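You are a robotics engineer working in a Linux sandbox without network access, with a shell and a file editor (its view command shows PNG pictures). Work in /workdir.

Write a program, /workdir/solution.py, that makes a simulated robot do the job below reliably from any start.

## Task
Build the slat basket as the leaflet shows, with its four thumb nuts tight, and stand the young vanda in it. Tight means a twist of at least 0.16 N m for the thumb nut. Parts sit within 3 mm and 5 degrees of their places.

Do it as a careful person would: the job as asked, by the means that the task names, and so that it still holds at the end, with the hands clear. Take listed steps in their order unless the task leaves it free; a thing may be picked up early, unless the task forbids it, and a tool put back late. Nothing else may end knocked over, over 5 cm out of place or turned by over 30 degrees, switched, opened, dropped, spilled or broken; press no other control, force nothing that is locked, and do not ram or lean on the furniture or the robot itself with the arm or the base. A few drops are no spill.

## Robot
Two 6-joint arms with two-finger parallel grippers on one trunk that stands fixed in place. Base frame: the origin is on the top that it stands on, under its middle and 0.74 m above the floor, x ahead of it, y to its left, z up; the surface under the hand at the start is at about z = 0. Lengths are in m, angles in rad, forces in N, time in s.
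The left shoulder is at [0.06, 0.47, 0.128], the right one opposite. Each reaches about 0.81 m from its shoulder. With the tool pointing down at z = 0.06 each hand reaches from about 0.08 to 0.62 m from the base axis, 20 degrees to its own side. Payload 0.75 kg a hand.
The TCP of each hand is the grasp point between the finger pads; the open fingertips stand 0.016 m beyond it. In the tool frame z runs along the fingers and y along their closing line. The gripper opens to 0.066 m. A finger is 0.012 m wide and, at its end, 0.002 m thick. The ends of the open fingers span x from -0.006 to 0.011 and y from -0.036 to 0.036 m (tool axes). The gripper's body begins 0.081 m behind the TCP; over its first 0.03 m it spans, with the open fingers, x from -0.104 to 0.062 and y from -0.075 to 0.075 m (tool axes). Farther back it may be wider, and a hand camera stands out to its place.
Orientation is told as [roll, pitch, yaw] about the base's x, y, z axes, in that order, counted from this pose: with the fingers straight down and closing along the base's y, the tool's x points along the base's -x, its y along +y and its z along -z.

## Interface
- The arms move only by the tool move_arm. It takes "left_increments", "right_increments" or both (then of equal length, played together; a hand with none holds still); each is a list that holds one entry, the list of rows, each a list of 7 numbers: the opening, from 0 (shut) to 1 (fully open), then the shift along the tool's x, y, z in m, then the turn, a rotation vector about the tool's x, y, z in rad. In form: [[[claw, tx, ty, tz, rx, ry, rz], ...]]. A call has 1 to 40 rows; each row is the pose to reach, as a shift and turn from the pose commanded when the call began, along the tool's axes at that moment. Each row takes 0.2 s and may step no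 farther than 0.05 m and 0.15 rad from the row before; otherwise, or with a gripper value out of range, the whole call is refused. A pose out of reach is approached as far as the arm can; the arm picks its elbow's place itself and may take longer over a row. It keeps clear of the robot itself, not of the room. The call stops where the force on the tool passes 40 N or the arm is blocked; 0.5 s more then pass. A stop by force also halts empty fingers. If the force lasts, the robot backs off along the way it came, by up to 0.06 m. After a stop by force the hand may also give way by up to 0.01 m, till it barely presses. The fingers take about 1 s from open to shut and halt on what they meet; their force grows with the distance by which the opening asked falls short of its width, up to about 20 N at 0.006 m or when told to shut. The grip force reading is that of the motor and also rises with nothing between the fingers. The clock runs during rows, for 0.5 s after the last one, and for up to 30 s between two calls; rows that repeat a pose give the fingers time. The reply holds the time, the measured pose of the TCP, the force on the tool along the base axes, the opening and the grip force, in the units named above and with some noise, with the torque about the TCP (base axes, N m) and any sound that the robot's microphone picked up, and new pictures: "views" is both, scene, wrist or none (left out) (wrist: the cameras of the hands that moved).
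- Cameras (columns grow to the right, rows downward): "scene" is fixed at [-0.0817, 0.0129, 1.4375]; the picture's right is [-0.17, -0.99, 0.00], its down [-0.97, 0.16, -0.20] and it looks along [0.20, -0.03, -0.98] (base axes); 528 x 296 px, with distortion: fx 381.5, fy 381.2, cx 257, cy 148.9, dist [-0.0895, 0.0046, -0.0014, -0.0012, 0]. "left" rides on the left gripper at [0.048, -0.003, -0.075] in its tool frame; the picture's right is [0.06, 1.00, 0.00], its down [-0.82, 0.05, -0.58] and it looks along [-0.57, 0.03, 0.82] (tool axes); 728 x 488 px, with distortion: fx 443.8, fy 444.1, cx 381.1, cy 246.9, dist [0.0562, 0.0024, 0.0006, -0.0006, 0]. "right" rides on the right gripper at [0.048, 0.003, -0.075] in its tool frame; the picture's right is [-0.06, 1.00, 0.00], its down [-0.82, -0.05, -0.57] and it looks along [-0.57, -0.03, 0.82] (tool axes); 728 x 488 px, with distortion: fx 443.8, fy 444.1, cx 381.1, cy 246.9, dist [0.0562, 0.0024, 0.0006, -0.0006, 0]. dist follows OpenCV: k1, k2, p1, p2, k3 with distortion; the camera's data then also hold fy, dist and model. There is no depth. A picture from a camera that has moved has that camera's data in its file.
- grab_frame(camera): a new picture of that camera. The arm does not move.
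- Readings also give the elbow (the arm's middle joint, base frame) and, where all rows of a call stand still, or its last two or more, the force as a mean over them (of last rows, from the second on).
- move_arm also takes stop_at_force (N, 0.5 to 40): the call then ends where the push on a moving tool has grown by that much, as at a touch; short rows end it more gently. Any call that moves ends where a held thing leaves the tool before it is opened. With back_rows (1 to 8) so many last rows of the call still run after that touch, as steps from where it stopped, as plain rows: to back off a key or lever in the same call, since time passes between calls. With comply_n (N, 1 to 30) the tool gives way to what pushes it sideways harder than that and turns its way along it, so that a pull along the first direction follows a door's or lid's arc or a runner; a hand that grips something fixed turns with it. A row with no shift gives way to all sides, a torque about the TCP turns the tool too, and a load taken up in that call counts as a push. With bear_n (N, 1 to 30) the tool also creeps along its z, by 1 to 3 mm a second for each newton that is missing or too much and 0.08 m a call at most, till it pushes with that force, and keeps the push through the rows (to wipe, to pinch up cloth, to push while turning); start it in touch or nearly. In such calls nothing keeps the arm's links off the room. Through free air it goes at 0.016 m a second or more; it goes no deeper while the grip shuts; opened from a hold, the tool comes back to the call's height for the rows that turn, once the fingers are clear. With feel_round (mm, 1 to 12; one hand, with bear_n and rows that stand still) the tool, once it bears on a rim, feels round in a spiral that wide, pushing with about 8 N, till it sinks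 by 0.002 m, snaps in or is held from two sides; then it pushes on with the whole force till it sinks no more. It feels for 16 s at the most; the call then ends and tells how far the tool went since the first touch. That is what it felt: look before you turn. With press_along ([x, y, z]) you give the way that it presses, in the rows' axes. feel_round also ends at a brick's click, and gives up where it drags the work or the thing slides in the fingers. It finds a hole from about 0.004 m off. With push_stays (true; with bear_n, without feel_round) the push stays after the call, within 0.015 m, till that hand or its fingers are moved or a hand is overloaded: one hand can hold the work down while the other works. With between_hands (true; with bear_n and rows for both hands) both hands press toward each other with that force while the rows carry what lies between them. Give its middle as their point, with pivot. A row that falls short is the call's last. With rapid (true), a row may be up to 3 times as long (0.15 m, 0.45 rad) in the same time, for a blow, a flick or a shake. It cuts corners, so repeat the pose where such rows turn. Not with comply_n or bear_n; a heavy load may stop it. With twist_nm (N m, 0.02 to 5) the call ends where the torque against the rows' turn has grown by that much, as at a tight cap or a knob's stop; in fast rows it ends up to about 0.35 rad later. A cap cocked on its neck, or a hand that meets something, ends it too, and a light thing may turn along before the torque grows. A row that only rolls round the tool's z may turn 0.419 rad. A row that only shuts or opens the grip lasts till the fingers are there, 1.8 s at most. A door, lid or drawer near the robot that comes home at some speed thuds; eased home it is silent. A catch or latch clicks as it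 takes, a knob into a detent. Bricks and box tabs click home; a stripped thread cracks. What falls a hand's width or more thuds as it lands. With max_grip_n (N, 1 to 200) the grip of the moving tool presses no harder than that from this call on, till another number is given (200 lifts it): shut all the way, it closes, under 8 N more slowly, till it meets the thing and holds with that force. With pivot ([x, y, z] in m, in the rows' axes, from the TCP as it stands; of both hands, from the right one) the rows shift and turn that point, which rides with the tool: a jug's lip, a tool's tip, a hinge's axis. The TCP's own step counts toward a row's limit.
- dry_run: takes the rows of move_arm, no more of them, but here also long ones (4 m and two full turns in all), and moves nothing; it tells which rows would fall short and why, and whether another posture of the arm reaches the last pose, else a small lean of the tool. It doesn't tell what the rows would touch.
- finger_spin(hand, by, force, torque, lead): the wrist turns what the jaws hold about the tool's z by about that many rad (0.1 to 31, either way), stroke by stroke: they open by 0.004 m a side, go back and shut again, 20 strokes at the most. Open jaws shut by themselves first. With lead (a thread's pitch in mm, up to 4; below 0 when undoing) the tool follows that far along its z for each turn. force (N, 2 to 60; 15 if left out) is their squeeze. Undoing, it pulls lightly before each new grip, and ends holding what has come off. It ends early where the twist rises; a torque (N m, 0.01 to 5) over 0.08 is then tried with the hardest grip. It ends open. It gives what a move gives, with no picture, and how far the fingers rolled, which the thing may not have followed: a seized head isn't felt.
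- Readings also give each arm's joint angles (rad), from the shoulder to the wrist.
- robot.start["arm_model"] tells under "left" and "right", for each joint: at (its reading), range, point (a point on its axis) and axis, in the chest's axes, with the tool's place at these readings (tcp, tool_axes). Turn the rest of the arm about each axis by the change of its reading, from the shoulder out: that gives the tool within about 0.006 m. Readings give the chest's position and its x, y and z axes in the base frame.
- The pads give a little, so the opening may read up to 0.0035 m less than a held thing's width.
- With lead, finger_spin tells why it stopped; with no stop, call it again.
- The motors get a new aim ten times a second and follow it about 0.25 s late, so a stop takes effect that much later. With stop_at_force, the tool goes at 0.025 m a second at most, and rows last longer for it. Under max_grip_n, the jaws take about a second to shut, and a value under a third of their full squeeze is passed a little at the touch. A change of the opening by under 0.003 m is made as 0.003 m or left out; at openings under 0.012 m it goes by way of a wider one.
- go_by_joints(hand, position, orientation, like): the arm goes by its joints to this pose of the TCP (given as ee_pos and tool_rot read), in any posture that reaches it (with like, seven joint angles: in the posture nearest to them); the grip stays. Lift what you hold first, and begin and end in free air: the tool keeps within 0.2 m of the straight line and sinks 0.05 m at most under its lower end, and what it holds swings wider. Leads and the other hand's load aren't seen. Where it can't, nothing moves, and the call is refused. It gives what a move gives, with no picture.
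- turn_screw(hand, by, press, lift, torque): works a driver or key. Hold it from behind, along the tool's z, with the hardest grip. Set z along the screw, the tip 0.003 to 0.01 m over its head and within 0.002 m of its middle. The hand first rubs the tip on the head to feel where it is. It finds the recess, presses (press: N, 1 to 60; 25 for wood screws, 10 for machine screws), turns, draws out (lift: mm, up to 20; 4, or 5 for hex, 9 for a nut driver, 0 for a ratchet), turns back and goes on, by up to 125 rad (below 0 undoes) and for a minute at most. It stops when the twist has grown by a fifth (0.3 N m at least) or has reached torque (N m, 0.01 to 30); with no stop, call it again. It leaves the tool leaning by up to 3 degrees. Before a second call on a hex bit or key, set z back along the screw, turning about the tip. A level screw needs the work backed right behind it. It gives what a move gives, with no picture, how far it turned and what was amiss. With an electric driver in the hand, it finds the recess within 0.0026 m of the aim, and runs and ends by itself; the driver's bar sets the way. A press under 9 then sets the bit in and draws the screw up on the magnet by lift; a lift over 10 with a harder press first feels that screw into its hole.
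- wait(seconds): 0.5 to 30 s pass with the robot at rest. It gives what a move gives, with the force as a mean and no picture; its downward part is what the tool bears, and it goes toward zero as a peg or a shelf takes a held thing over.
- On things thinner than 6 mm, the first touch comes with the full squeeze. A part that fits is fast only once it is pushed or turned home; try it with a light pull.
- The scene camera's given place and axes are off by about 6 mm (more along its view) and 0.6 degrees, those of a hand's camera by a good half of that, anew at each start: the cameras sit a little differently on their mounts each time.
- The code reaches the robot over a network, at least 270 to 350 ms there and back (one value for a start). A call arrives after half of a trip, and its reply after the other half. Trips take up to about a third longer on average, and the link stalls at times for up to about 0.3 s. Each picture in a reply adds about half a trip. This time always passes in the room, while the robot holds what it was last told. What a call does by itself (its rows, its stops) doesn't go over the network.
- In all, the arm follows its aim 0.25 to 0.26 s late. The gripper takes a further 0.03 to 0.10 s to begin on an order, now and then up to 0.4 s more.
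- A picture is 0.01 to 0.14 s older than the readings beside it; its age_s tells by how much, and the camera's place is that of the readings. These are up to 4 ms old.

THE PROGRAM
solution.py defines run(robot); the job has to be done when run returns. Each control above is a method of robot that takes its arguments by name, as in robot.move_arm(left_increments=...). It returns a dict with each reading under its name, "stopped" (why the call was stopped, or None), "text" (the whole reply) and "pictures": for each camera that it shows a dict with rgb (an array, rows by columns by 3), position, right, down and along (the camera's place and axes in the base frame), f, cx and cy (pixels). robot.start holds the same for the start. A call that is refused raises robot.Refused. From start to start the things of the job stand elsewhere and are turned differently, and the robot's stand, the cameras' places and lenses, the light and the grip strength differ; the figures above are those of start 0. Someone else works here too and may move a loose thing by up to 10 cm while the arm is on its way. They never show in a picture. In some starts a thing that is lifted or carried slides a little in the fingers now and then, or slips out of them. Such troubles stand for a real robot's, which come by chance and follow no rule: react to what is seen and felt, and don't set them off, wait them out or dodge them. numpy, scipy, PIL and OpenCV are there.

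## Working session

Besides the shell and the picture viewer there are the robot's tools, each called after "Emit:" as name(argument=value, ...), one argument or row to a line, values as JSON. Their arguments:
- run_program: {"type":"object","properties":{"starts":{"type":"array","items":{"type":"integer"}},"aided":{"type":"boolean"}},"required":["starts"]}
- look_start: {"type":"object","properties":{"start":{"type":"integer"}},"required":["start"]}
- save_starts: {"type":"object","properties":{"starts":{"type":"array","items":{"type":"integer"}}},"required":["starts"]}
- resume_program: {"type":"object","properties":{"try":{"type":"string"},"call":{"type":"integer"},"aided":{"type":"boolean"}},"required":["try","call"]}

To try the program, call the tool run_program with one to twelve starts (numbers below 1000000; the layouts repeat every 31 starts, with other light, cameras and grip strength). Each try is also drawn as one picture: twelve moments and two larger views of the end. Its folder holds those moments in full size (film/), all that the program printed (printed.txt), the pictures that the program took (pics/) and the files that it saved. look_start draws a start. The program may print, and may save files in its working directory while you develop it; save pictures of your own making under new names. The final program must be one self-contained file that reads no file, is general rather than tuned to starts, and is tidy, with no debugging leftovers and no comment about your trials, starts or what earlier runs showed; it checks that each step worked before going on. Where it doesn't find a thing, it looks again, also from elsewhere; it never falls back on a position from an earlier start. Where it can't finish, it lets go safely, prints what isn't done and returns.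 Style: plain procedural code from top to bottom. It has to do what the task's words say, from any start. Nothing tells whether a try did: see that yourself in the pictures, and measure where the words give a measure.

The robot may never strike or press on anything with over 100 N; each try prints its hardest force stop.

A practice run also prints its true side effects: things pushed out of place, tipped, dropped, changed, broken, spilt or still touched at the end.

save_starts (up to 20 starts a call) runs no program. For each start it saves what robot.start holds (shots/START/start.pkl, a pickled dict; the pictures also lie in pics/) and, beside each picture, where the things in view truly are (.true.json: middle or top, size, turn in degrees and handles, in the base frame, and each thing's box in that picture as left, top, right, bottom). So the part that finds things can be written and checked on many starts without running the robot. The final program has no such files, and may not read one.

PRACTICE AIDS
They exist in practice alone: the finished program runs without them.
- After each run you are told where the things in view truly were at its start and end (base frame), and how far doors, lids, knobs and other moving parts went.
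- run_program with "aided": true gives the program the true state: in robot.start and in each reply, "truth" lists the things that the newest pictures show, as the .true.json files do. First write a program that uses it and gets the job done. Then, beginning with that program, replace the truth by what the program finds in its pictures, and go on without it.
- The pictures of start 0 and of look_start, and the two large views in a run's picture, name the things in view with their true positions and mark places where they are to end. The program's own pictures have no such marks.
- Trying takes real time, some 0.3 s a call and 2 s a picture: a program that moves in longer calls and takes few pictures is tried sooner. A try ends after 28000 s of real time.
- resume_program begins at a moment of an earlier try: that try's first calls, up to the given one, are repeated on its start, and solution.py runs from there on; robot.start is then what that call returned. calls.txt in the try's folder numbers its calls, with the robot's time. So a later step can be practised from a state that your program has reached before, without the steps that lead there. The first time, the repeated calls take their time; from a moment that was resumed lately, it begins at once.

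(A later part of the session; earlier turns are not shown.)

```bash
cd /workdir; for s in 7 8 2; do echo "=== $s"; awk '/CHECKPOINT p11/{f=1} f' runs/020_start$s/dbg.txt | grep -v "  aim\|change\|  sink" | cut -c1-200 | tail -n 75; done
```

```text
=== 7
242 633s CHECKPOINT p11 cpu 23 real 880 [ -0.  -13.   -3.9  -1.9  -5.4   3.1] [2.4 9.2 8.9 5.  5.1 3.7] [ -2.7 -22.   -5.6  -0.6   0.9  -2. ] [ 2.5 10.6  4.5  2.3  3.   3.1]
242 633s handover None
=== 8
240 579s CHECKPOINT p11 cpu 18 real 809 [ -1.1 -13.5 -14.3   0.9   4.6  -2.6] [ 2.6 10.6  8.3  2.9  2.   2.5] [ -0.8 -20.4  -8.7   0.2   2.5   0.5] [ 1.3 11.2  9.2  3.1  3.6  2.8]
240 579s PLAN pale 11 left 18 0.50 grip [-24.    0.   19.1] lean -0.05 drop 0
242 588s take left pale 18 True [-0.1  0.3 -0.8]
245 594s lowered [-0.1 -0.4 -0. ]
246 595s gripped 14.80
247 598s held 130 0.97 [ 0.1 -0.   0.2 -6.3 -1.7 -2.5] 1
248 603s held 130 0.93 [ 0.   0.1 -0.1 12.  -0.2 -0.2] 1
248 603s basket fit 240 0.97 [  0.1  -2.7  -0.2 -12.6   3.7  -5.2]
259 618s held 123 0.86 [ -1.4  -0.3   0.3 -18.6 -14.2  -0.9] 1
259 618s engage -9.99 [-1.2 -0.4 -1.2 -0.7] [-2.3  3.3 -0.4]
260 620s seated -0.57 [-0.3  0.4] [ 2.1 -3.7 12.6]
260 620s seated -0.57 [-0.3  0.4] [ 2.1 -3.7 12.6]
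263 625s basket fit 487 0.85 [ 0.1  0.3  0.1 -0.6 -0.2 -3.4]
263 625s verify 220 0.92 [ 0.7  0.6 -0.2 13.8 -4.7  3.8] base [351.7  38.  -11.2]
263 625s CHECKPOINT p12 cpu 19 real 876 [ -1.7 -18.7  -6.8   0.    0.8  -4.7] [ 2.6 10.8  7.6  3.6  2.6  2.2] [ -1.  -14.2  -8.4   1.5  -0.3   0. ] [1.4 9.6 9.3 2.8 2.9 3. ]
263 625s slide [-10. -15.]
265 633s basket fit 384 0.83 [ 0.9 -0.8 -0.2 -0.7 -3.5 -0.4]
269 640s lowered [0.9 0.3 1.2]
274 650s basket fit 473 0.77 [ 0.6  4.5  1.1 46.1  6.8 -1.6]
274 650s PLAN strap 12 right 4 0.98 grip [-24.    0.   16.1] lean -0.15 drop 0
275 655s take right strap 4 True [-0.   0.1  0. ]
278 661s lowered [0.7 0.  1.7]
280 663s gripped 15.10
281 666s held 159 0.72 [  0.7  -0.1  -0.2   2.  -39.9  -6.8] 11
283 676s held 154 0.86 [-0.  -0.  -0.1 -0.2 19.7 -1.1] 1
283 676s basket fit 200 0.76 [ -0.    5.1  -0.2 -23.9   0.3  -4.8]
296 694s held 143 0.87 [-0.6 -0.2  0.9 -4.8 -2.7 -7.7] 1
296 694s engage -12.26 [2.6 1.1 2.6 2.1] [-6.2 -7.9 -0.8]
296 694s seated 1.74 [2.3 1.1] [-6.2 -7.9 -0.8]
296 694s seated 1.74 [2.3 1.1] [-6.2 -7.9 -0.8]
299 700s basket fit 436 0.56 [ -1.    0.7  -2.8  64.   14.7 -31.8]
300 706s basket fit 569 0.53 [ 0.1 -9.4  0.5  2.  -1.8 -9.2]
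301 710s basket fit 423 0.66 [-0.  -6.4  0.4 26.8 -1.7 -1.2]
301 710s verify 241 0.56 [ 0.7  3.6 -1.9 11.4 -5.4 -5.7] base [344.   26.7 -20.1]
302 718s basket fit 479 0.68 [-0.2 -3.  -0.2 -1.7  1.8 -5. ]
302 718s verify 248 0.66 [  0.7   1.   -3.4  -5.8 -14.    3.1] base [343.8  25.1 -23.7]
303 722s basket fit 449 0.67 [-0.3 -1.1 -0.1 -1.3  0.5 -3.6]
303 722s verify 124 0.55 [ -0.7   1.   -1.2  51.  -24.4  -3.4] base [343.8  24.7 -24.8]
303 722s PLAN strap 12 left 9 2.45 grip [-24.    0.   15.2] lean -0.45 drop 0
306 736s take left strap 9 True [-0.  -0.1  0. ]
309 741s lowered [-0.1 -0.1  1.6]
311 744s gripped 15.10
312 746s held 141 0.87 [ -0.2   0.4  -1.2   4.7 -25.8   9. ] 1
313 754s held 143 0.91 [ 0.2 -0.   0.3 -0.2  4.5 -1.4] 1
313 754s basket fit 30 0.80 [ 0.4 -0.9 -0.2  6.5  0.8 -0.9]
317 760s held 144 0.89 [ 0.  -0.1  0.1 -0.1  7.8 -3.2] 1
317 760s engage -8.33 [ 0.9 -1.5  0.9 -1. ] [-3.6  8.2 -0.7]
318 762s seated -0.68 [-0.2  0.3] [  4.1 -12.6   6.6]
318 762s seated -0.68 [-0.2  0.3] [  4.1 -12.6   6.6]
321 768s basket fit 462 0.77 [ 0.6 -0.4 -0.  -4.2  1.2 -1.9]
321 768s verify 186 0.90 [ 0.8 -0.5 -0.2  6.4 -6.5 -3.7] base [344.4  24.4 -26.7]
321 768s CHECKPOINT p13 cpu 24 real 1099 [ -1.8 -17.8 -19.8   2.3   5.8   2.4] [ 2.9 10.5  5.6  2.   3.3  2.9] [ -0.  -13.1  -7.7  -0.8   0.5   3.9] [ 1.2 10.4  5.   2.6  4.6  2.9]
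321 768s handover None
=== 2
291 710s lowered [-0.5  0.8  1.5]
293 713s gripped 15.00
294 716s held 153 0.94 [  0.4  -0.4  -1.4  -3.  -31.3  -6. ] 1
295 724s held 167 0.91 [-0.2  0.2 -2.2  0.1 84.6  6.9] 1
295 724s basket fit 202 0.77 [  2.5   4.1  -0.5 -15.1  -6.  -17.8]
304 738s held 164 0.62 [  0.3   0.    0.8  51.3 -31.3   3.6] 11
304 738s put aside 0.15 [ 423.3 -154. ]
305 748s held 225 0.65 [  0.4   0.1   0.4 110.9 -27.1   5. ] 11
308 755s lowered [ 3.2  4.2 13.3]
310 758s PLAN strap 12 right 21 1.49 grip [-24.    0.   16.1] lean -0.15 drop 0
311 760s take right strap 21 True [ 6.1  3.1 59.3]
314 766s lowered [ 2.1  2.2 10.9]
316 768s gripped 2.70
319 775s look round [ 411.1 -162.9] 1 []
319 775s PLAN strap 12 right 22 1.80 grip [-24.    0.   16.1] lean -0.15 drop 0
320 778s take right strap 22 True [ 0.2  0.6 -1.1]
323 784s lowered [ 3.4  3.1 11.3]
325 787s gripped 2.70
328 793s look round [ 412.  -161.8] 1 []
328 793s PLAN strap 12 right 23 1.75 grip [-24.    0.   16.1] lean -0.15 drop 0
329 796s take right strap 23 True [-0.1  0.2  0.4]
332 802s lowered [ 3.   2.2 10.9]
334 805s gripped 2.70
337 811s look round [ 412.9 -161.6] 1 []
337 811s PLAN strap 12 right 24 1.77 grip [-24.    0.   16.1] lean -0.15 drop 0
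338 815s take right strap 24 True [0.8 0.5 0.3]
341 820s lowered [ 1.7  2.2 11. ]
343 823s gripped 2.70
346 830s look round [ 410.9 -162.7] 1 []
346 830s PLAN strap 12 right 25 1.82 grip [-34.    0.   16.1] lean -0.05 drop 0
347 833s take right strap 25 True [0.7 0.4 0.9]
350 839s lowered [0.8 0.2 1.9]
352 842s gripped 15.00
353 844s held 174 0.86 [  0.4   0.3  -0.2  -3.9 -20.1  -2.4] 1
354 848s held 174 0.83 [ 0.1 -0.   0.1  0.8  0.3 -1.1] 1
354 848s basket fit 220 0.79 [  2.6  -1.   -0.2  19.2  -1.1 -61.5]
359 856s held 174 0.87 [-0.  -0.   0.4  0.1 -5.  -0.4] 1
359 856s engage -6.56 [-0.  -0.2 -0.1 -1.2] [-4.8 -7.5 -1.7]
360 857s seated -1.19 [ 0.8 -0.1] [4.4 5.7 6.7]
360 857s seated -1.19 [ 0.8 -0.1] [4.4 5.7 6.7]
363 864s basket fit 308 0.54 [-0.5 15.2  0.3 74.5 -0.8 34.5]
364 870s basket fit 471 0.43 [-2.  -5.4 -5.1 17.9 -2.9 -3.2]
365 874s basket fit 368 0.67 [ -1.9  -4.4   1.2 -17.   68.7   4.6]
365 874s verify 278 0.36 [  0.3  -0.2   0.9  16.8 -20.2  -4.5] base [353.5 -20.3 -26.5]
366 878s basket fit 316 0.37 [  1.1   1.3  -1.8  52.2 -32.9 -31.5]
367 883s basket fit 469 0.57 [ 2.4 -2.2 -2.3 23.2 -7.6 -3.8]
368 889s basket fit 276 0.64 [ -2.6  -9.    5.2 -72.4  -6.  -70.5]
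372 907s look round [321.1 -75.1] 3 ['strap']
382 958s survey 9 [('pale', []), ('dark', []), ('strap', [7]), ('nut', [5, 7, 6, 5]), ('vanda', [0])]
387 978s survey 13 [('pale', []), ('dark', []), ('strap', [9]), ('nut', [7, 8, 7, 6]), ('vanda', [0])]
393 1007s survey 17 [('pale', []), ('dark', []), ('strap', [11]), ('nut', [8, 9, 8, 8]), ('vanda', [0])]
393 1007s PLAN strap 12 left 10 4.24 grip [-34.    0.   18.1] lean 0.52 drop 0
394 1013s take left strap 10 True [0.1 0.  0.4]
397 1018s lowered [0.1 0.8 1.4]
399 1021s gripped 15.00
400 1024s held 188 0.75 [  1.6   0.   -0.9  -3.7 -12.8 -12. ] 11
401 1029s held 188 0.78 [-0.9 -0.1  0.5 -2.4  7.1 -0.2] 11
401 1029s basket fit 89 0.49 [ 1.2  0.8 -0.8 -0.4 -0.2  0.9]
406 1037s held 188 0.76 [-0.2  0.  -0.   0.8  5.   1.2] 11
406 1037s engage -8.47 [0.6 2.  0.6 1.7] [ 2.2 -5.1  2.7]
407 1040s seated 0.42 [2.  0.6] [  4.8 -19.2   6.9]
407 1040s seated 0.42 [2.  0.6] [  4.8 -19.2   6.9]
410 1046s basket fit 305 0.38 [ 1.3  6.7 -0.4 22.3 -0.9 21.8]
411 1051s basket fit 335 0.71 [  1.3 -10.5  -0.   -2.7   2.   -1. ]
411 1051s verify 269 0.49 [ 0.8  0.2 -1.6 -4.   3.   2.8] base [354.6 -30.8 -27.2]
412 1057s basket fit 260 0.75 [-0.1 -0.1  0.3 -2.9 -0.3  1.3]
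412 1057s verify 220 0.65 [ 0.9  0.1 -1.8  0.1  3.2  5.9] base [354.5 -30.8 -26.4]
413 1062s basket fit 436 0.71 [ 0.3 -0.7  0.6 -7.1 -0.2 -1.2]
413 1062s verify 175 0.84 [  0.1  -0.1  -2.1 -10.  -20.7   7.5] base [354.6 -31.  -27. ]
413 1062s CHECKPOINT p13 cpu 42 real 1538 [ -1.5 -23.9  -2.3   0.7  -6.5   2.1] [1.9 8.1 5.5 1.7 6.5 3.8] [ -5.3 -10.8  -6.9   1.7  -0.4  -5.8] [2.6 6.2 6.4 2.3 4.4 2.1]
417 1083s look round [319.5 -79.3] 3 ['strap']
428 1131s survey 10 [('pale', []), ('dark', []), ('strap', []), ('nut', [10, 12, 11, 10]), ('vanda', [0])]
434 1160s survey 15 [('pale', []), ('dark', []), ('strap', []), ('nut', [13, 14, 12, 12]), ('vanda', [0])]
439 1186s survey 19 [('pale', []), ('dark', []), ('strap', []), ('nut', [14, 15, 14, 13]), ('vanda', [0])]
439 1186s handover None
```

```bash
cd /workdir; ls runs/020_start8 | grep dbg_ | tail -22; cat dev/sheet.py dev/ds.py; python3 dev/ds.py 020_start8 a 0248_basket 0263_verify 0283_basket 0296_held 0301_verify 0313_basket
```

```text
dbg_0224_verify.jpg
dbg_0230_held.jpg
dbg_0231_basket.jpg
dbg_0231_held.jpg
dbg_0236_held.jpg
dbg_0240_verify.jpg
dbg_0247_held.jpg
dbg_0248_basket.jpg
dbg_0248_held.jpg
dbg_0259_held.jpg
dbg_0263_verify.jpg
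dbg_0281_held.jpg
dbg_0283_basket.jpg
dbg_0283_held.jpg
dbg_0296_held.jpg
dbg_0301_verify.jpg
dbg_0302_verify.jpg
dbg_0303_verify.jpg
dbg_0312_held.jpg
dbg_0313_held.jpg
dbg_0317_held.jpg
dbg_0321_verify.jpg
import sys,pickle,numpy as np,cv2
def sheet(ims,cols=2,out='/workdir/tmp/a.png',scale=1.,labels=None):
    ims=[cv2.resize(i,None,fx=scale,fy=scale,interpolation=cv2.INTER_AREA if scale<1 else cv2.INTER_CUBIC) if scale!=1 else i.copy() for i in ims]
    h=max(i.shape[0] for i in ims); w=max(i.shape[1] for i in ims); rows=(len(ims)+cols-1)//cols
    W=np.zeros((rows*h,cols*w,3),np.uint8)
    for k,i in enumerate(ims):
        i=np.ascontiguousarray(i)
        if i.ndim==2: i=np.dstack([i]*3)
        if labels: cv2.putText(i,str(labels[k]),(4,16),0,.55,(255,255,0),2)
        W[k//cols*h:k//cols*h+i.shape[0],k%cols*w:k%cols*w+i.shape[1]]=i
    cv2.imwrite(out,W[...,::-1])
if __name__=='__main__':
    L=pickle.load(open(sys.argv[1]+'/log.pkl','rb')); out=sys.argv[2]
    ims=[];lab=[]
    for k in map(int,sys.argv[3:]):
        for c,p in L[k][1]['pictures'].items(): ims.append(p['rgb']); lab.append(f'{k} {c}')
    sheet(ims,2,f'/workdir/tmp/{out}.png',labels=lab)
# sheet of debug pictures: ds.py run out pattern...
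import sys,glob,cv2; sys.path.insert(0,'/workdir/dev')
from sheet import sheet
fs=[f for p in sys.argv[3:] for f in sorted(glob.glob(f'/workdir/runs/{sys.argv[1]}/dbg_*{p}*.jpg'))]
ims=[cv2.imread(f)[...,::-1].copy() for f in fs]
sheet(ims,2 if len(ims)<=4 else 3,f'/workdir/tmp/{sys.argv[2]}.png',labels=[f.split('dbg_')[1][:-4] for f in fs],scale=1 if len(ims)<=4 else .7)
```

View /workdir/tmp/a.png

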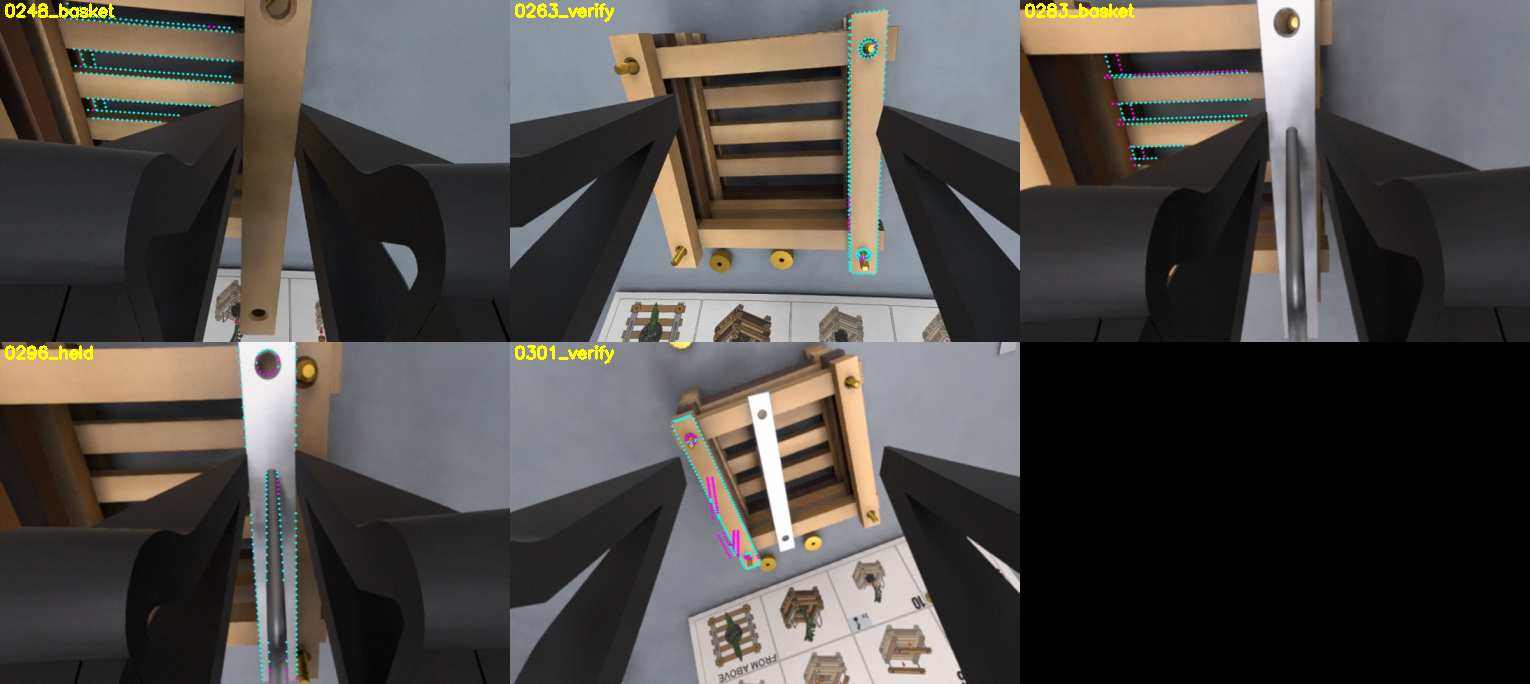

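```bash
cd /workdir; for s in 13; do echo "=== $s"; awk '/CHECKPOINT p12/{f=1} f' runs/020_start$s/dbg.txt | grep -v "  aim\|change\|  sink" | cut -c1-220 | tail -n 90; done
```

```text
=== 13
239 614s PLAN strap 12 left 20 1.48 grip [-24.    0.   16.1] lean -0.15 drop 0
240 618s take left strap 20 True [-0.3  0.1  1. ]
243 624s lowered [ 0.6 -0.3  1. ]
245 626s gripped 15.10
246 629s held 150 0.89 [  0.5   0.3  -1.3   2.4 -16.4   8.4] 1
247 637s held 150 0.84 [-0.7 -0.1  0.3 -0.6 -5.8 -2.4] 1
247 637s basket fit 203 0.76 [-0.4 -2.9 -0.6  1.3  0.7 -6.2]
253 646s held 134 0.87 [ -1.7  -0.1   1.2  -3.2 -15.1  -1.9] 1
253 646s engage -3.99 [1.5 0.2 1.5 0.3] [-3.6  3.2 -0.3]
254 648s seated -1.15 [1.3 0.3] [ 5.1 -6.1 10.4]
254 648s seated -1.15 [1.3 0.3] [ 5.1 -6.1 10.4]
257 654s basket fit 425 0.86 [-0.2  0.1 -0.   0.3  1.2 -1.9]
257 654s verify 276 0.80 [  1.2  -0.5   0.3 -26.4  15.2   3.7] base [356.4 176.7 -21.5]
257 654s CHECKPOINT p13 cpu 22 real 916 [  0.2 -16.4 -12.1   1.9   3.4  -0.3] [2.3 8.  8.3 3.2 2.7 2.1] [ -3.4 -13.3  -3.6  -1.6  -1.2  -6.5] [3.7 8.3 4.5 2.2 5.1 5.6]
257 654s PLAN strap 13 left 3 3.35 grip [-34.    0.   17.1] lean 0.15 drop 0
258 660s take left strap 3 True [ 0.  -0.1 -0.6]
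261 666s lowered [0.3 0.  1.1]
263 668s gripped 15.10
264 671s held 187 0.68 [-0.7 -0.2 -0.   0.9 -3.4 -0.3] 11
265 677s held 187 0.81 [  1.3   0.1  -1.5  -1.1 -19.4  -0.6] 1
265 677s basket fit 212 0.99 [-0.1 -0.4 -0.1 -1.   0.2 -0.4]
268 682s held 187 0.77 [ 0.8  0.1  1.1  1.3 -1.5  2.8] 11
268 682s engage -9.91 [0.8 0.9 0.8 0.6] [-1.2 -0.4  1.6]
269 685s seated -0.56 [1.2 0. ] [ 2.9 -3.6  6.5]
269 685s seated -0.56 [1.2 0. ] [ 2.9 -3.6  6.5]
272 691s basket fit 391 0.94 [-0.6  0.4  0.3  0.6  1.9 -1.8]
272 691s verify 271 0.90 [ 0.5 -0.9  0.7 -3.1 -1.3 -1.7] base [355.8 176.9 -23.2]
272 691s CHECKPOINT p14 cpu 25 real 972 [ -1.3 -12.7  -6.7   3.3  -1.4  -0.8] [ 2.6 10.   5.5  3.5  2.5  2. ] [ -3.4 -13.3  -3.6  -1.6  -1.2  -6.5] [3.7 8.3 4.5 2.2 5.1 5.6]
272 691s PLAN nut 14 left 15 1.27 grip [ 0.   0.  18.5] lean 0.00 drop 0.00
273 694s take left nut 15 True [ -0.1  -0.1 -75.7]
276 700s lowered [-1.7  1.  -1.5]
277 702s gripped 20.20
278 704s held 45 0.98 [ 0.6  0.1  0.2  1.4  0.4 -0. ] 1
279 712s held 45 0.89 [ 0.1  0.  -0.1  0.7  0.9 -0. ] 1
279 712s basket fit 62 0.92 [  0.4   0.7   0.  -12.1   0.4   1.4]
282 717s held 45 0.98 [ 0.2 -0.  -0.2  1.7  1.2 -0. ] 1
282 717s engage -5.39 [-0.4  0.7] [-3.4  1.6  4.6]
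283 718s press plan right -0.16 419 spot [-41.  -60.   99.5] axis [ 0.1  0.5 -0.9] gap 36.65
287 728s lowered [0.9 0.7 2.3]
288 730s pressed lever [   0.  -650.5 -416.6   21.6 -117.5    0. ] cmd [ 0.  48.8 18.5 -9.2 37.9  0. ] got [ -1.5  -1.1   1.8   5.2  13.3 -12.9] F [ 6.6 15.9  2. ] [-0.3 -0.3 13.5] tip [-1.2 -2.4 -1.5]
292 736s stroke 0.08 1.32 w 20.40 M 8.00 at [ 60.6  57.4 119.8] F [-2.3  0.   1.3]
295 742s stroke 0.08 1.31 w 20.40 M -3.00 at [ 60.   57.3 120.2] F [ 4.9 -2.1 -0.3]
297 748s stroke 0.08 1.31 w 20.40 M -1.00 at [ 60.5  56.8 121.4] F [ 7.8 -5.  -0.4]
299 752s stroke 0.08 1.32 w 20.40 M 3.00 at [ 60.   57.1 122.2] F [ 0.7 -1.6  0. ]
302 759s stroke 0.08 1.32 w 20.40 M -1.00 at [ 60.7  56.3 120.3] F [ 1.6 -0.6  1.7]
304 764s stroke 0.08 1.32 w 20.40 M 2.00 at [ 60.6  56.2 119.4] F [-1.2 -0.4  0. ]
306 769s stroke 0.08 1.32 w 20.40 M 2.00 at [ 60.6  56.5 119.6] F [-3.5  0.6 -0.3]
308 773s stroke 0.08 1.32 w 20.40 M 1.00 at [ 60.   56.7 118.8] F [ 2.  -1.5  1.4]
310 778s stroke 0.08 1.32 w 20.20 M 1.00 at [ 60.4  56.5 118.4] F [ 0.  -0.4  0.8]
313 784s stroke 0.08 1.31 w 20.40 M 7.00 at [ 59.6  57.1 119.5] F [ 8.2 -5.4 -0.7]
315 789s stroke 0.08 1.31 w 20.20 M -1.00 at [ 60.1  56.6 121.4] F [ 4.4 -3.  -0.2]
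317 794s stroke 0.08 1.31 w 18.50 M 2.00 at [ 60.7  57.2 122.1] F [ 4.1 -2.9  1.1]
320 801s stroke 0.08 1.32 w 14.00 M 7.00 at [ 68.5  68.  121.8] F [-1.1  3.9  1.4]
321 803s STOPPED row 1 steps farther than a row can; nothing moved M [-1. -3.  2.] lead [   2.7  -62.  -100.9  -10.6  120.7   14. ] []
323 806s STOPPED row 1 steps farther than a row can; nothing moved M [  0. -26.  -5.] lead [ -1.1 -50.  -79.8  -3.1  93.4   5.9] []
326 814s basket fit 389 0.81 [-7.9 -0.1  0.2 -0.8  1.1 55.6]
326 814s verify 64 1.00 [0.1 0.3 4.1 0.1 0.3 0. ] base [348.2 177.8  33. ]
327 818s basket fit 267 0.76 [ -0.8  -0.5   1.9 -24.4  16.9  -6.6]
327 818s verify 64 0.97 [-0.2  0.1  3.5 -0.2 -0.2  0. ] base [347.5 177.2  26.2]
327 818s NUT False [ 0.2 -0.1  3.5]
331 827s lowered [-0.6 -0.7 -0. ]
331 827s press plan right -0.13 449 spot [-41.  -60.   99.5] axis [ 0.1  0.5 -0.9] gap 40.00
335 838s lowered [ 0.7 -0.3  2.1]
336 840s pressed lever [   0.  -644.8 -412.5   38.3 -110.8    0. ] cmd [  0.   39.4  25.2 -15.1  44.6   0. ] got [ -3.   -6.9  13.8   6.9   1.  -14.2] F [-0.7 -1.8  5.6] [ 5.6 11.2 23.9] tip [-0.6 -3.  -1. ]
340 847s stroke 0.08 1.37 w 20.40 M 9.00 at [ 58.   57.9 122.5] F [ 1.6 -1.6  0.6]
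343 853s stroke 0.08 1.37 w 20.20 M 6.00 at [ 56.7  57.4 119.4] F [ 0.8 -1.3  4.5]
345 858s stroke 0.08 1.37 w 20.40 M 6.00 at [ 57.2  57.  118.4] F [-2.8  1.2  2.2]
348 864s stroke 0.08 1.37 w 20.40 M 3.00 at [ 56.9  56.7 121.1] F [ 3.9 -2.5 -0.2]
350 869s stroke 0.08 1.37 w 20.40 M 4.00 at [ 56.8  56.6 122. ] F [ 6.  -5.2 -0.7]
352 874s stroke 0.08 1.37 w 16.50 M 6.00 at [ 57.6  57.3 122.8] F [ 4.  -4.1 -0.3]
353 876s STOPPED row 1 steps farther than a row can; nothing moved M [ 0. -2.  0.] lead [   1.1  -45.7 -115.9  -16.9  124.8   35.3] []
355 879s STOPPED row 1 steps farther than a row can; nothing moved M [-2.  5.  2.] lead [  2.5 -46.9 -86.   -6.1  97.1   5.2] []
358 887s basket fit 425 0.80 [-7.4 -2.6  0.   0.8  0.3 75.3]
358 887s verify 64 1.00 [-0.4  0.6  2.9  0.1 -0.2  0. ] base [340.  175.  101.5]
359 891s basket fit 297 0.77 [ 0.2 -0.7  0.  -1.1 -1.3 -2.2]
359 891s verify 64 0.95 [-0.2  0.2  2.8 -0.7 -0.2  0. ] base [340.1 174.7 100.4]
359 891s NUT False [ 0.2 -0.2  2.8]
363 900s lowered [ 0.2 -0.  -0.2]
363 900s press plan right -0.18 482 spot [-41.  -60.   99.5] axis [ 0.   0.5 -0.9] gap 35.20
367 911s lowered [-0.4  1.3  2.5]
368 913s pressed lever [   0.  -639.4 -391.8   55.8  -87.4    0. ] cmd [  0.   70.   30.5 -24.1  42.1   0. ] got [-1.7 -4.1  7.5 -2.7 14.5 -5.9] F [10.  18.9  3. ] [ 0.3  2.2 22.9] tip [-0.9 -4.2 -1.7]
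372 919s stroke 0.08 1.46 w 20.20 M 7.00 at [ 57.6  57.2 122. ] F [ 6.4 -4.3  0.7]
375 925s stroke 0.08 1.46 w 20.20 M 3.00 at [ 57.4  56.6 119.6] F [-3.9  0.8  1.3]
378 932s STOPPED stopped in row 5 (left hand): the held thing left the tool; the commanded pose is now the measured one M [-18.   8.  -1.] lead [  2.  -30.   -5.7  -6.9   1.7 824.1] []
379 933s stroke 0.08 0.94 w 14.60 M 0.00 at [ 61.1  61.3 120.2] F [ 3.4 -1.7 -0.5]
380 935s STOPPED row 1 steps farther than a row can; nothing moved M [17.  2. -1.] lead [   5.   -11.3 -156.9  -14.1  139.3   41.1] []
385 946s basket fit 309 0.67 [-6.7 -1.4 -0.1 -2.6  0.5 56.6]
385 946s verify 64 0.97 [-0.1  0.2  2.2  0.3 -0.1  0. ] base [333.8 173.1 156.8]
385 946s NUT False [ 0.1 -0.2  2.2]
389 953s lowered [ 0.5 -1.1  0.4]
```

```bash
cd /workdir; for s in 3; do echo "=== $s"; awk '/CHECKPOINT p14/{f=1} f' runs/020_start$s/dbg.txt | grep -v "  aim\|change\|  sink" | cut -c1-200 | awk '!/stroke 0.08/ || (n++%4==0)' | head -n 130; done
```

```text
=== 3
374 934s CHECKPOINT p14 cpu 37 real 1334 [ -0.8 -18.   -7.5  -0.1   4.2   1. ] [2.4 8.5 9.4 1.8 4.2 2. ] [ -0.2 -12.3  -7.7   2.2  -0.8  -2. ] [1.6 7.7 8.8 2.2 3.7 5. ]
374 934s PLAN nut 14 left 14 1.50 grip [ 0.   0.  18.5] lean 0.00 drop 0.00
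376 945s take left nut 14 True [-0.   0.   0.4]
379 951s lowered [-0.8  1.  -0.9]
380 952s gripped 21.80
381 955s held 47 0.98 [ 0.5 -0.1  0.7 -1.   1.3  0. ] 1
382 959s held 47 0.94 [ 0.1 -0.  -0.1 -0.7  1.   0. ] 1
382 959s basket fit
384 963s held 47 1.00 [-0.4 -0.   0.6 -0.9  1.2  0. ] 1
384 963s engage -4.56 [-0.6 -0.1] [-3.8  4.1  7. ]
385 964s press plan right -0.65 899 spot [-60. -25.  83.] axis [ 0.2  0.2 -1. ] gap 39.99
389 979s lowered [-0.3  2.   2.5]
390 981s pressed lever [   0.  -596.6 -358.6  -33.1  -58.3    0. ] cmd [ 0.  43.  15.9  6.7 17.3  0. ] got [ 0.8 -0.6  1.8  0.4  1.7  3.1] F [ 4.6 13.9  6.3] [ 3.5 12.1 18.3] tip [-0.7 -0.5 -0.4]
394 988s stroke 0.08 1.75 w 21.80 M 4.00 at [ 59.5  58.8 120.6] F [-7.7  5.2  1.6]
403 1009s stroke 0.08 1.75 w 21.50 M 7.00 at [ 59.1  58.5 119.7] F [ 1.4 -1.4  0.1]
412 1030s stroke 0.08 1.75 w 20.70 M 4.00 at [ 59.1  59.2 117.7] F [-1.1 -0.5  0.7]
422 1053s stroke 0.08 1.75 w 20.30 M 7.00 at [ 58.7  59.4 118.5] F [-7.5  5.4  0.2]
433 1077s stroke 0.08 1.75 w 21.50 M 1.00 at [ 59.3  58.8 121.6] F [ 5.8 -5.7 -1.5]
443 1099s stroke 0.08 1.75 w 21.80 M 5.00 at [ 59.6  58.5 121.2] F [ 5.1 -5.  -0.1]
451 1117s STOPPED stopped in row 5 (left hand): the torque grew by the amount asked; the commanded pose is now the measured one M [-18.  -3.   0.] lead [  1.7 -30.3 -13.1   0.1   4.8 851.2] []
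454 1128s stroke 0.24 0.98 w 20.70 M 16.00 at [ 58.5  58.1 121.4] F [-2.   0.4 -0.3]
456 1132s STOPPED stopped in row 3 (left hand): the torque grew by the amount asked; the commanded pose is now the measured one M [ 11.  18. -12.] lead [   5.9  -17.5   -7.9    3.7    0.4 1697.6] []
457 1133s stroke 0.08 0.06 w 20.30 M 7.00 at [ 57.1  55.4 121.7] F [-3.5  2.4  0.1]
460 1138s STOPPED stopped in row 4 (left hand): the held thing left the tool; the commanded pose is now the measured one M [-27. -17.   0.] lead [  2.3  -7.4 -10.4   0.4   0.9 923.5] []
461 1139s stroke 0.24 0.07 w 14.80 M 5.00 at [ 56.   54.6 120.1] F [-2.5  2.5 -2.2]
463 1143s STOPPED stopped in row 4 (left hand): the held thing left the tool; the commanded pose is now the measured one M [-22. -19.   1.] lead [  1.  -15.2 -11.8   0.6  -0.5 798.4] []
470 1162s basket fit 427 0.76 [ 11.   -2.8  -1.1  -4.9  -6.  -15. ]
470 1162s verify 64 0.97 [-0.4  0.4  1.7  0.  -1.  -0. ] base [353.2  95.9 -25.7]
470 1162s NUT False [-0.4  0.4  1.7]
474 1170s lowered [ 0.5 -1.   0.2]
474 1170s press plan right -0.57 905 spot [-60. -25.  83.] axis [ 0.3  0.1 -0.9] gap 36.03
479 1187s lowered [-0.2  1.7  5.3]
480 1188s pressed lever [   0.  -597.3 -352.9  -57.1  -50.4    0. ] cmd [ 0.  36.5 21.6 15.7 28.8  0. ] got [ 1.2  9.  -9.   1.  23.1 -2.9] F [-0.5 -4.8  0.9] [-2.2 -7.7 15.7] tip [-1.4 -2.8 -3.4]
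482 1192s STOPPED stopped in row 4 (left hand): the held thing left the tool; the commanded pose is now the measured one M [-12.  -6.   2.] lead [-26.5 -12.6  -4.6 -14.3   0.6  -3.2] []
486 1198s STOPPED row 1 steps farther than a row can; nothing moved M [-12.  -1.  -1.] lead [  -4.4   25.7 -139.5   18.1  149.   -42.1] []
492 1215s basket fit 417 0.67 [-10.1  -9.5  -0.7  12.   -3.3 159.7]
492 1215s verify 64 0.31 [ 0.2 -0.9 -3.2  0.4  0.2  0. ] base [342.6  86.5 134.7]
493 1221s basket fit 428 0.48 [-1.3  8.2 -0.5 61.7 -8.9  1.4]
494 1226s basket fit 410 0.79 [-0.  11.5 -0.2 -3.4 -4.5 -1.3]
494 1226s verify 18 1.00 [-0.   0.1  1.2 -0.1 -0.  -0. ] base [340.8  97.9 133.4]
494 1226s NUT False [-0.   0.1  1.2]
498 1239s lowered [0.1 0.3 0.8]
498 1239s press plan right -0.67 1017 spot [-60. -25.  83.] axis [ 0.2  0.1 -1. ] gap 36.02
502 1254s lowered [1.1 0.5 2.7]
503 1256s pressed lever [   0.  -588.2 -356.   -33.4  -56.3    0. ] cmd [ 0.  69.6 27.7 17.2 33.6  0. ] got [ 2.2 -0.1  2.  -0.3  2.9  2.8] F [ 5.2 15.   4.5] [ 4.  11.6 29.6] tip [-1.4 -0.6 -0.8]
507 1261s STOPPED stopped in row 3 (left hand): the torque grew by the amount asked; the commanded pose is now the measured one M [-25. -22. -24.] lead [  -2.2  -29.9   -8.    -3.4   -3.3 1621.6] []
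510 1265s STOPPED stopped in row 4 (left hand): the torque grew by the amount asked; the commanded pose is now the measured one M [-21. -14.  -7.] lead [  0.6 -15.7  -9.9   0.9   2.  977.1] []
511 1266s stroke 0.24 0.02 w 20.70 M -1.00 at [ 59.2  61.4 121.8] F [-0.4 -0.1  0.1]
512 1268s STOPPED row 1 steps farther than a row can; nothing moved M [22. -8.  3.] lead [   4.3  -37.5 -130.    10.5  131.4  -18.9] []
517 1283s basket fit 388 0.81 [ -2.    1.5   0.4   6.5 -10.2  -0.1]
517 1283s verify 64 0.98 [-0.  -0.4  1.7  0.2 -0.2 -0. ] base [338.3  99.1 133.4]
517 1283s NUT True [-0.  -0.4  1.7]
517 1283s CHECKPOINT p15 cpu 47 real 2267 [ -0.1 -16.5 -12.2  -2.5   1.   -1.2] [ 2.  13.   6.3  2.6  3.5  4.5] [  1.2 -10.5  -7.8   2.1  -1.2   2.8] [3.5 9.7 6.8 2.6 7.  3.1]
517 1283s PLAN nut 15 left 19 1.74 grip [ 0.   0.  18.5] lean 0.00 drop 0.00
518 1286s take left nut 19 True [ 0.1 -0.  17.2]
521 1292s lowered [-0.2  0.7 -0.9]
522 1294s gripped 20.30
523 1296s held 44 0.84 [ 1.3 -0.2 -0.3 -4.5 -0.6 -9.3] 1
524 1302s held 44 0.93 [ 0.   0.1 -0.   0.1  0.5 -0. ] 1
524 1302s basket fit 38 0.79 [ 0.1 -0.3 -0.1  5.5 -0.1 -2.3]
528 1308s held 45 0.98 [ 0.   0.  -0.1 -0.7  0.8 -0. ] 1
528 1308s engage -5.30 [ 0.6 -0.6] [-11.3  13.   -1.7]
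529 1309s press plan right -0.26 519 spot [-60.  25.  83.] axis [ 0.4  0.2 -0.9] gap 39.90
529 1309s NO ROUTE right [ 1.4  0.8  0.8 -0.4  1.3 -1.4]
530 1313s press plan right -0.13 482 spot [-60.  25.  83.] axis [ 0.5  0.2 -0.9] gap 36.16
534 1326s lowered [-1.3  1.5  2.9]
535 1328s pressed lever [   0.  -627.6 -376.5  -85.1  -66.5    0. ] cmd [ 0.  52.1 16.7 21.  22.7  0. ] got [ 0.9 -2.5  5.8 -1.7  3.6  7.7] F [ 3.1 19.5  3.1] [ 0.7  6.8 18.6] tip [-0.5 -1.7 -0.7]
539 1334s stroke 0.08 1.75 w 20.30 M 3.00 at [ 59.9 -61.  118.9] F [-6.9  9.5 -0.5]
549 1357s stroke 0.08 1.75 w 20.30 M 1.00 at [ 60.4 -59.8 118.2] F [ 4.7 -3.4  7.1]
552 1362s STOPPED stopped in row 5 (left hand): the held thing left the tool; the commanded pose is now the measured one M [ -5. -15.  -1.] lead [  -4.7  -44.3   -1.1   -0.6   -2.9 1079.1] []
561 1381s STOPPED stopped in row 6 (left hand): the torque grew by the amount asked; the commanded pose is now the measured one M [11. 12. -7.] lead [ -0.7  -4.1  -9.6   1.5   7.3 256.9] []
562 1382s stroke 0.08 1.50 w 20.70 M -3.00 at [ 63.2 -61.4 117.4] F [-3.3  1.6 -0.7]
564 1389s stroke 0.24 0.99 w 21.80 M 4.00 at [ 63.9 -62.7 118.7] F [ 12.3 -13.7   7.9]
573 1410s stroke 0.08 1.75 w 21.50 M 1.00 at [ 63.  -61.6 121.2] F [-4.2  5.   0.3]
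581 1430s stroke 0.08 1.75 w 20.70 M -2.00 at [ 62.5 -61.9 122.7] F [ 3.  -3.7  0. ]
587 1442s STOPPED stopped in row 6 (left hand): the torque grew by the amount asked; the commanded pose is now the measured one M [-40.  -8.   0.] lead [  0.5 -48.7   2.6   0.5  -9.2 555.2] []
591 1451s stroke 0.24 0.99 w 21.50 M 1.00 at [ 62.9 -62.9 121. ] F [ 3.1 -4.3 -0.7]
593 1455s STOPPED stopped in row 4 (left hand): the held thing left the tool; the commanded pose is now the measured one M [23. 13. -2.] lead [  -5.3  -25.4   -9.7   -1.1    3.  1265.9] []
595 1458s STOPPED row 1 steps farther than a row can; nothing moved M [ 9. -9.  4.] lead [  -3.4  -21.3 -160.2   27.   144.7  -65.6] []
600 1472s basket fit 428 0.23 [   0.1    7.2   -0.8   36.7   -5.  -209.3]
601 1478s basket fit 560 0.24 [  1.7   9.3   7.6  15.3  -4.2 111.8]
602 1484s basket fit 259 0.27 [   9.5   13.6   -3.    61.   -36.7 -232.7]
602 1484s NUT False False
603 1487s forget strap 10 1 False [550.2 -96.1]
606 1502s look round [405.1  46.7] 3 ['nut']
615 1542s survey 8 [('pale', [1]), ('dark', []), ('strap', []), ('nut', [6, 6]), ('vanda', [0])]
620 1568s survey 12 [('pale', [1]), ('dark', []), ('strap', []), ('nut', [6, 6]), ('vanda', [0])]
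625 1589s survey 16 [('pale', [1]), ('dark', []), ('strap', []), ('nut', [6, 8]), ('vanda', [0])]
625 1589s PLAN nut 15 left 20 1.74 grip [ 0.   0.  18.5] lean 0.00 drop 0.00
627 1598s take left nut 20 True [-0.   0.1 -2.3]
630 1603s lowered [ 0.2 -0.4 -0. ]
631 1605s gripped 21.80
632 1607s held 47 0.98 [-0.1 -0.1 -0.8 -0.1 -0.1 -0. ] 1
633 1612s held 47 0.89 [ 0.3 -0.  -0.5 -0.3  0.5  0. ] 1
633 1612s basket fit 37 0.22 [ 0.4  5.2  0.1 -4.4 -0.2 -5.6]
643 1625s held 47 0.94 [-0.   0.1  0.  -0.9  0.1  0. ] 1
643 1625s engage 0.75 [ 0.5 -1.1] [-3.3  3.7 10.9]
645 1629s held 47 0.96 [-0.  -0.1  0.  -0.5  0.6  0. ] 1
645 1629s basket fit 35 0.14 [ -0.4   9.    0.1   4.9  -0.2 -92.4]
658 1647s held 47 0.87 [-0.1 -0.   0.1 -0.3  0.   0. ] 1
658 1647s engage 1.34 [-0.3  1. ] [-8.5 10.4 11.8]
660 1650s held 47 0.89 [ 0.1  0.  -0.1 -0.6  0.8 -0. ] 1
660 1650s basket fit 37 0.14 [ -0.7   8.3   0.1   8.6  -0.  -46.7]
668 1662s held 46 0.89 [-0.1 -0.1  0.1 -2.7  3.9  5.2] 1
668 1662s engage 0.91 [ 0.9 -2.6] [ 1.2 -1.6 19.7]
670 1666s held 47 0.94 [0.  0.  0.  0.2 0.1 0. ] 1
670 1666s basket fit 37 0.27 [ -0.1   5.9   0.1   1.7   0.  -36.4]
674 1672s held 46 0.96 [-0.1  0.   0.1 -0.4 -0.3  0. ] 1
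674 1672s engage 1.13 [0.9 0.1] [-4.5  5.9 13.9]
675 1674s put aside 0.28 [465.2 187.7]
676 1678s STOPPED stopped in row 12 (left hand): the force on the tool passed its limit at 50 N (the readings are from after the stop); the commanded pose is now the measured one M [-18. -12.   2.] le
677 1679s put aside 0.03 [472.4 176.6]
678 1682s STOPPED stopped in row 5 (left hand): the force on the tool passed its limit at 43 N (the readings are from after the stop); the commanded pose is now the measured one M [-10.   1.   4.] lea
679 1683s put aside 0.01 [458.9 135.8]
680 1692s held 47 0.96 [-0.3 -0.1  0.6 -0.3 -0.7  0. ] 1
683 1698s STOPPED stopped in row 7 (left hand): the force on the tool passed its limit at 45 N (the readings are from after the stop); the commanded pose is now the measured one M [17. 18.  1.] lead [
689 1715s forget nut 27 3 False [465.1 134.1]
689 1715s look round [464.2 136. ] 3 ['nut']
694 1742s forget pale 29 1 True [357.7 207.3]
698 1763s survey 8 [('pale', [1]), ('dark', []), ('strap', [1, 1]), ('nut', [10, 2]), ('vanda', [0])]
703 1787s survey 12 [('pale', [1]), ('dark', []), ('strap', [1, 1]), ('nut', [10, 3]), ('vanda', [0])]
704 1792s forget strap 30 1 True [342.9 198.5]
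707 1806s forget strap 31 1 True [547.2 -95.8]
708 1809s survey 16 [('pale', [1, 1]), ('dark', []), ('strap', [1]), ('nut', [10, 3]), ('vanda', [0])]
708 1809s PLAN nut 15 left 28 1.74 grip [ 0.   0.  18.5] lean 0.00 drop 0.00
710 1822s STOPPED stopped in row 28 (left hand): the force on the tool passed its limit at 40 N (the readings are from after the stop); the commanded pose is now the measured one M [  3. -20.  -4.] le
712 1826s forget pale 32 1 False [381.3 197.1]
714 1837s look round [465.1 134.1] 3 ['nut']
717 1851s forget nut 28 5 False [465.2 134.1]
717 1851s forget strap 34 1 False [399.8 195.5]
```

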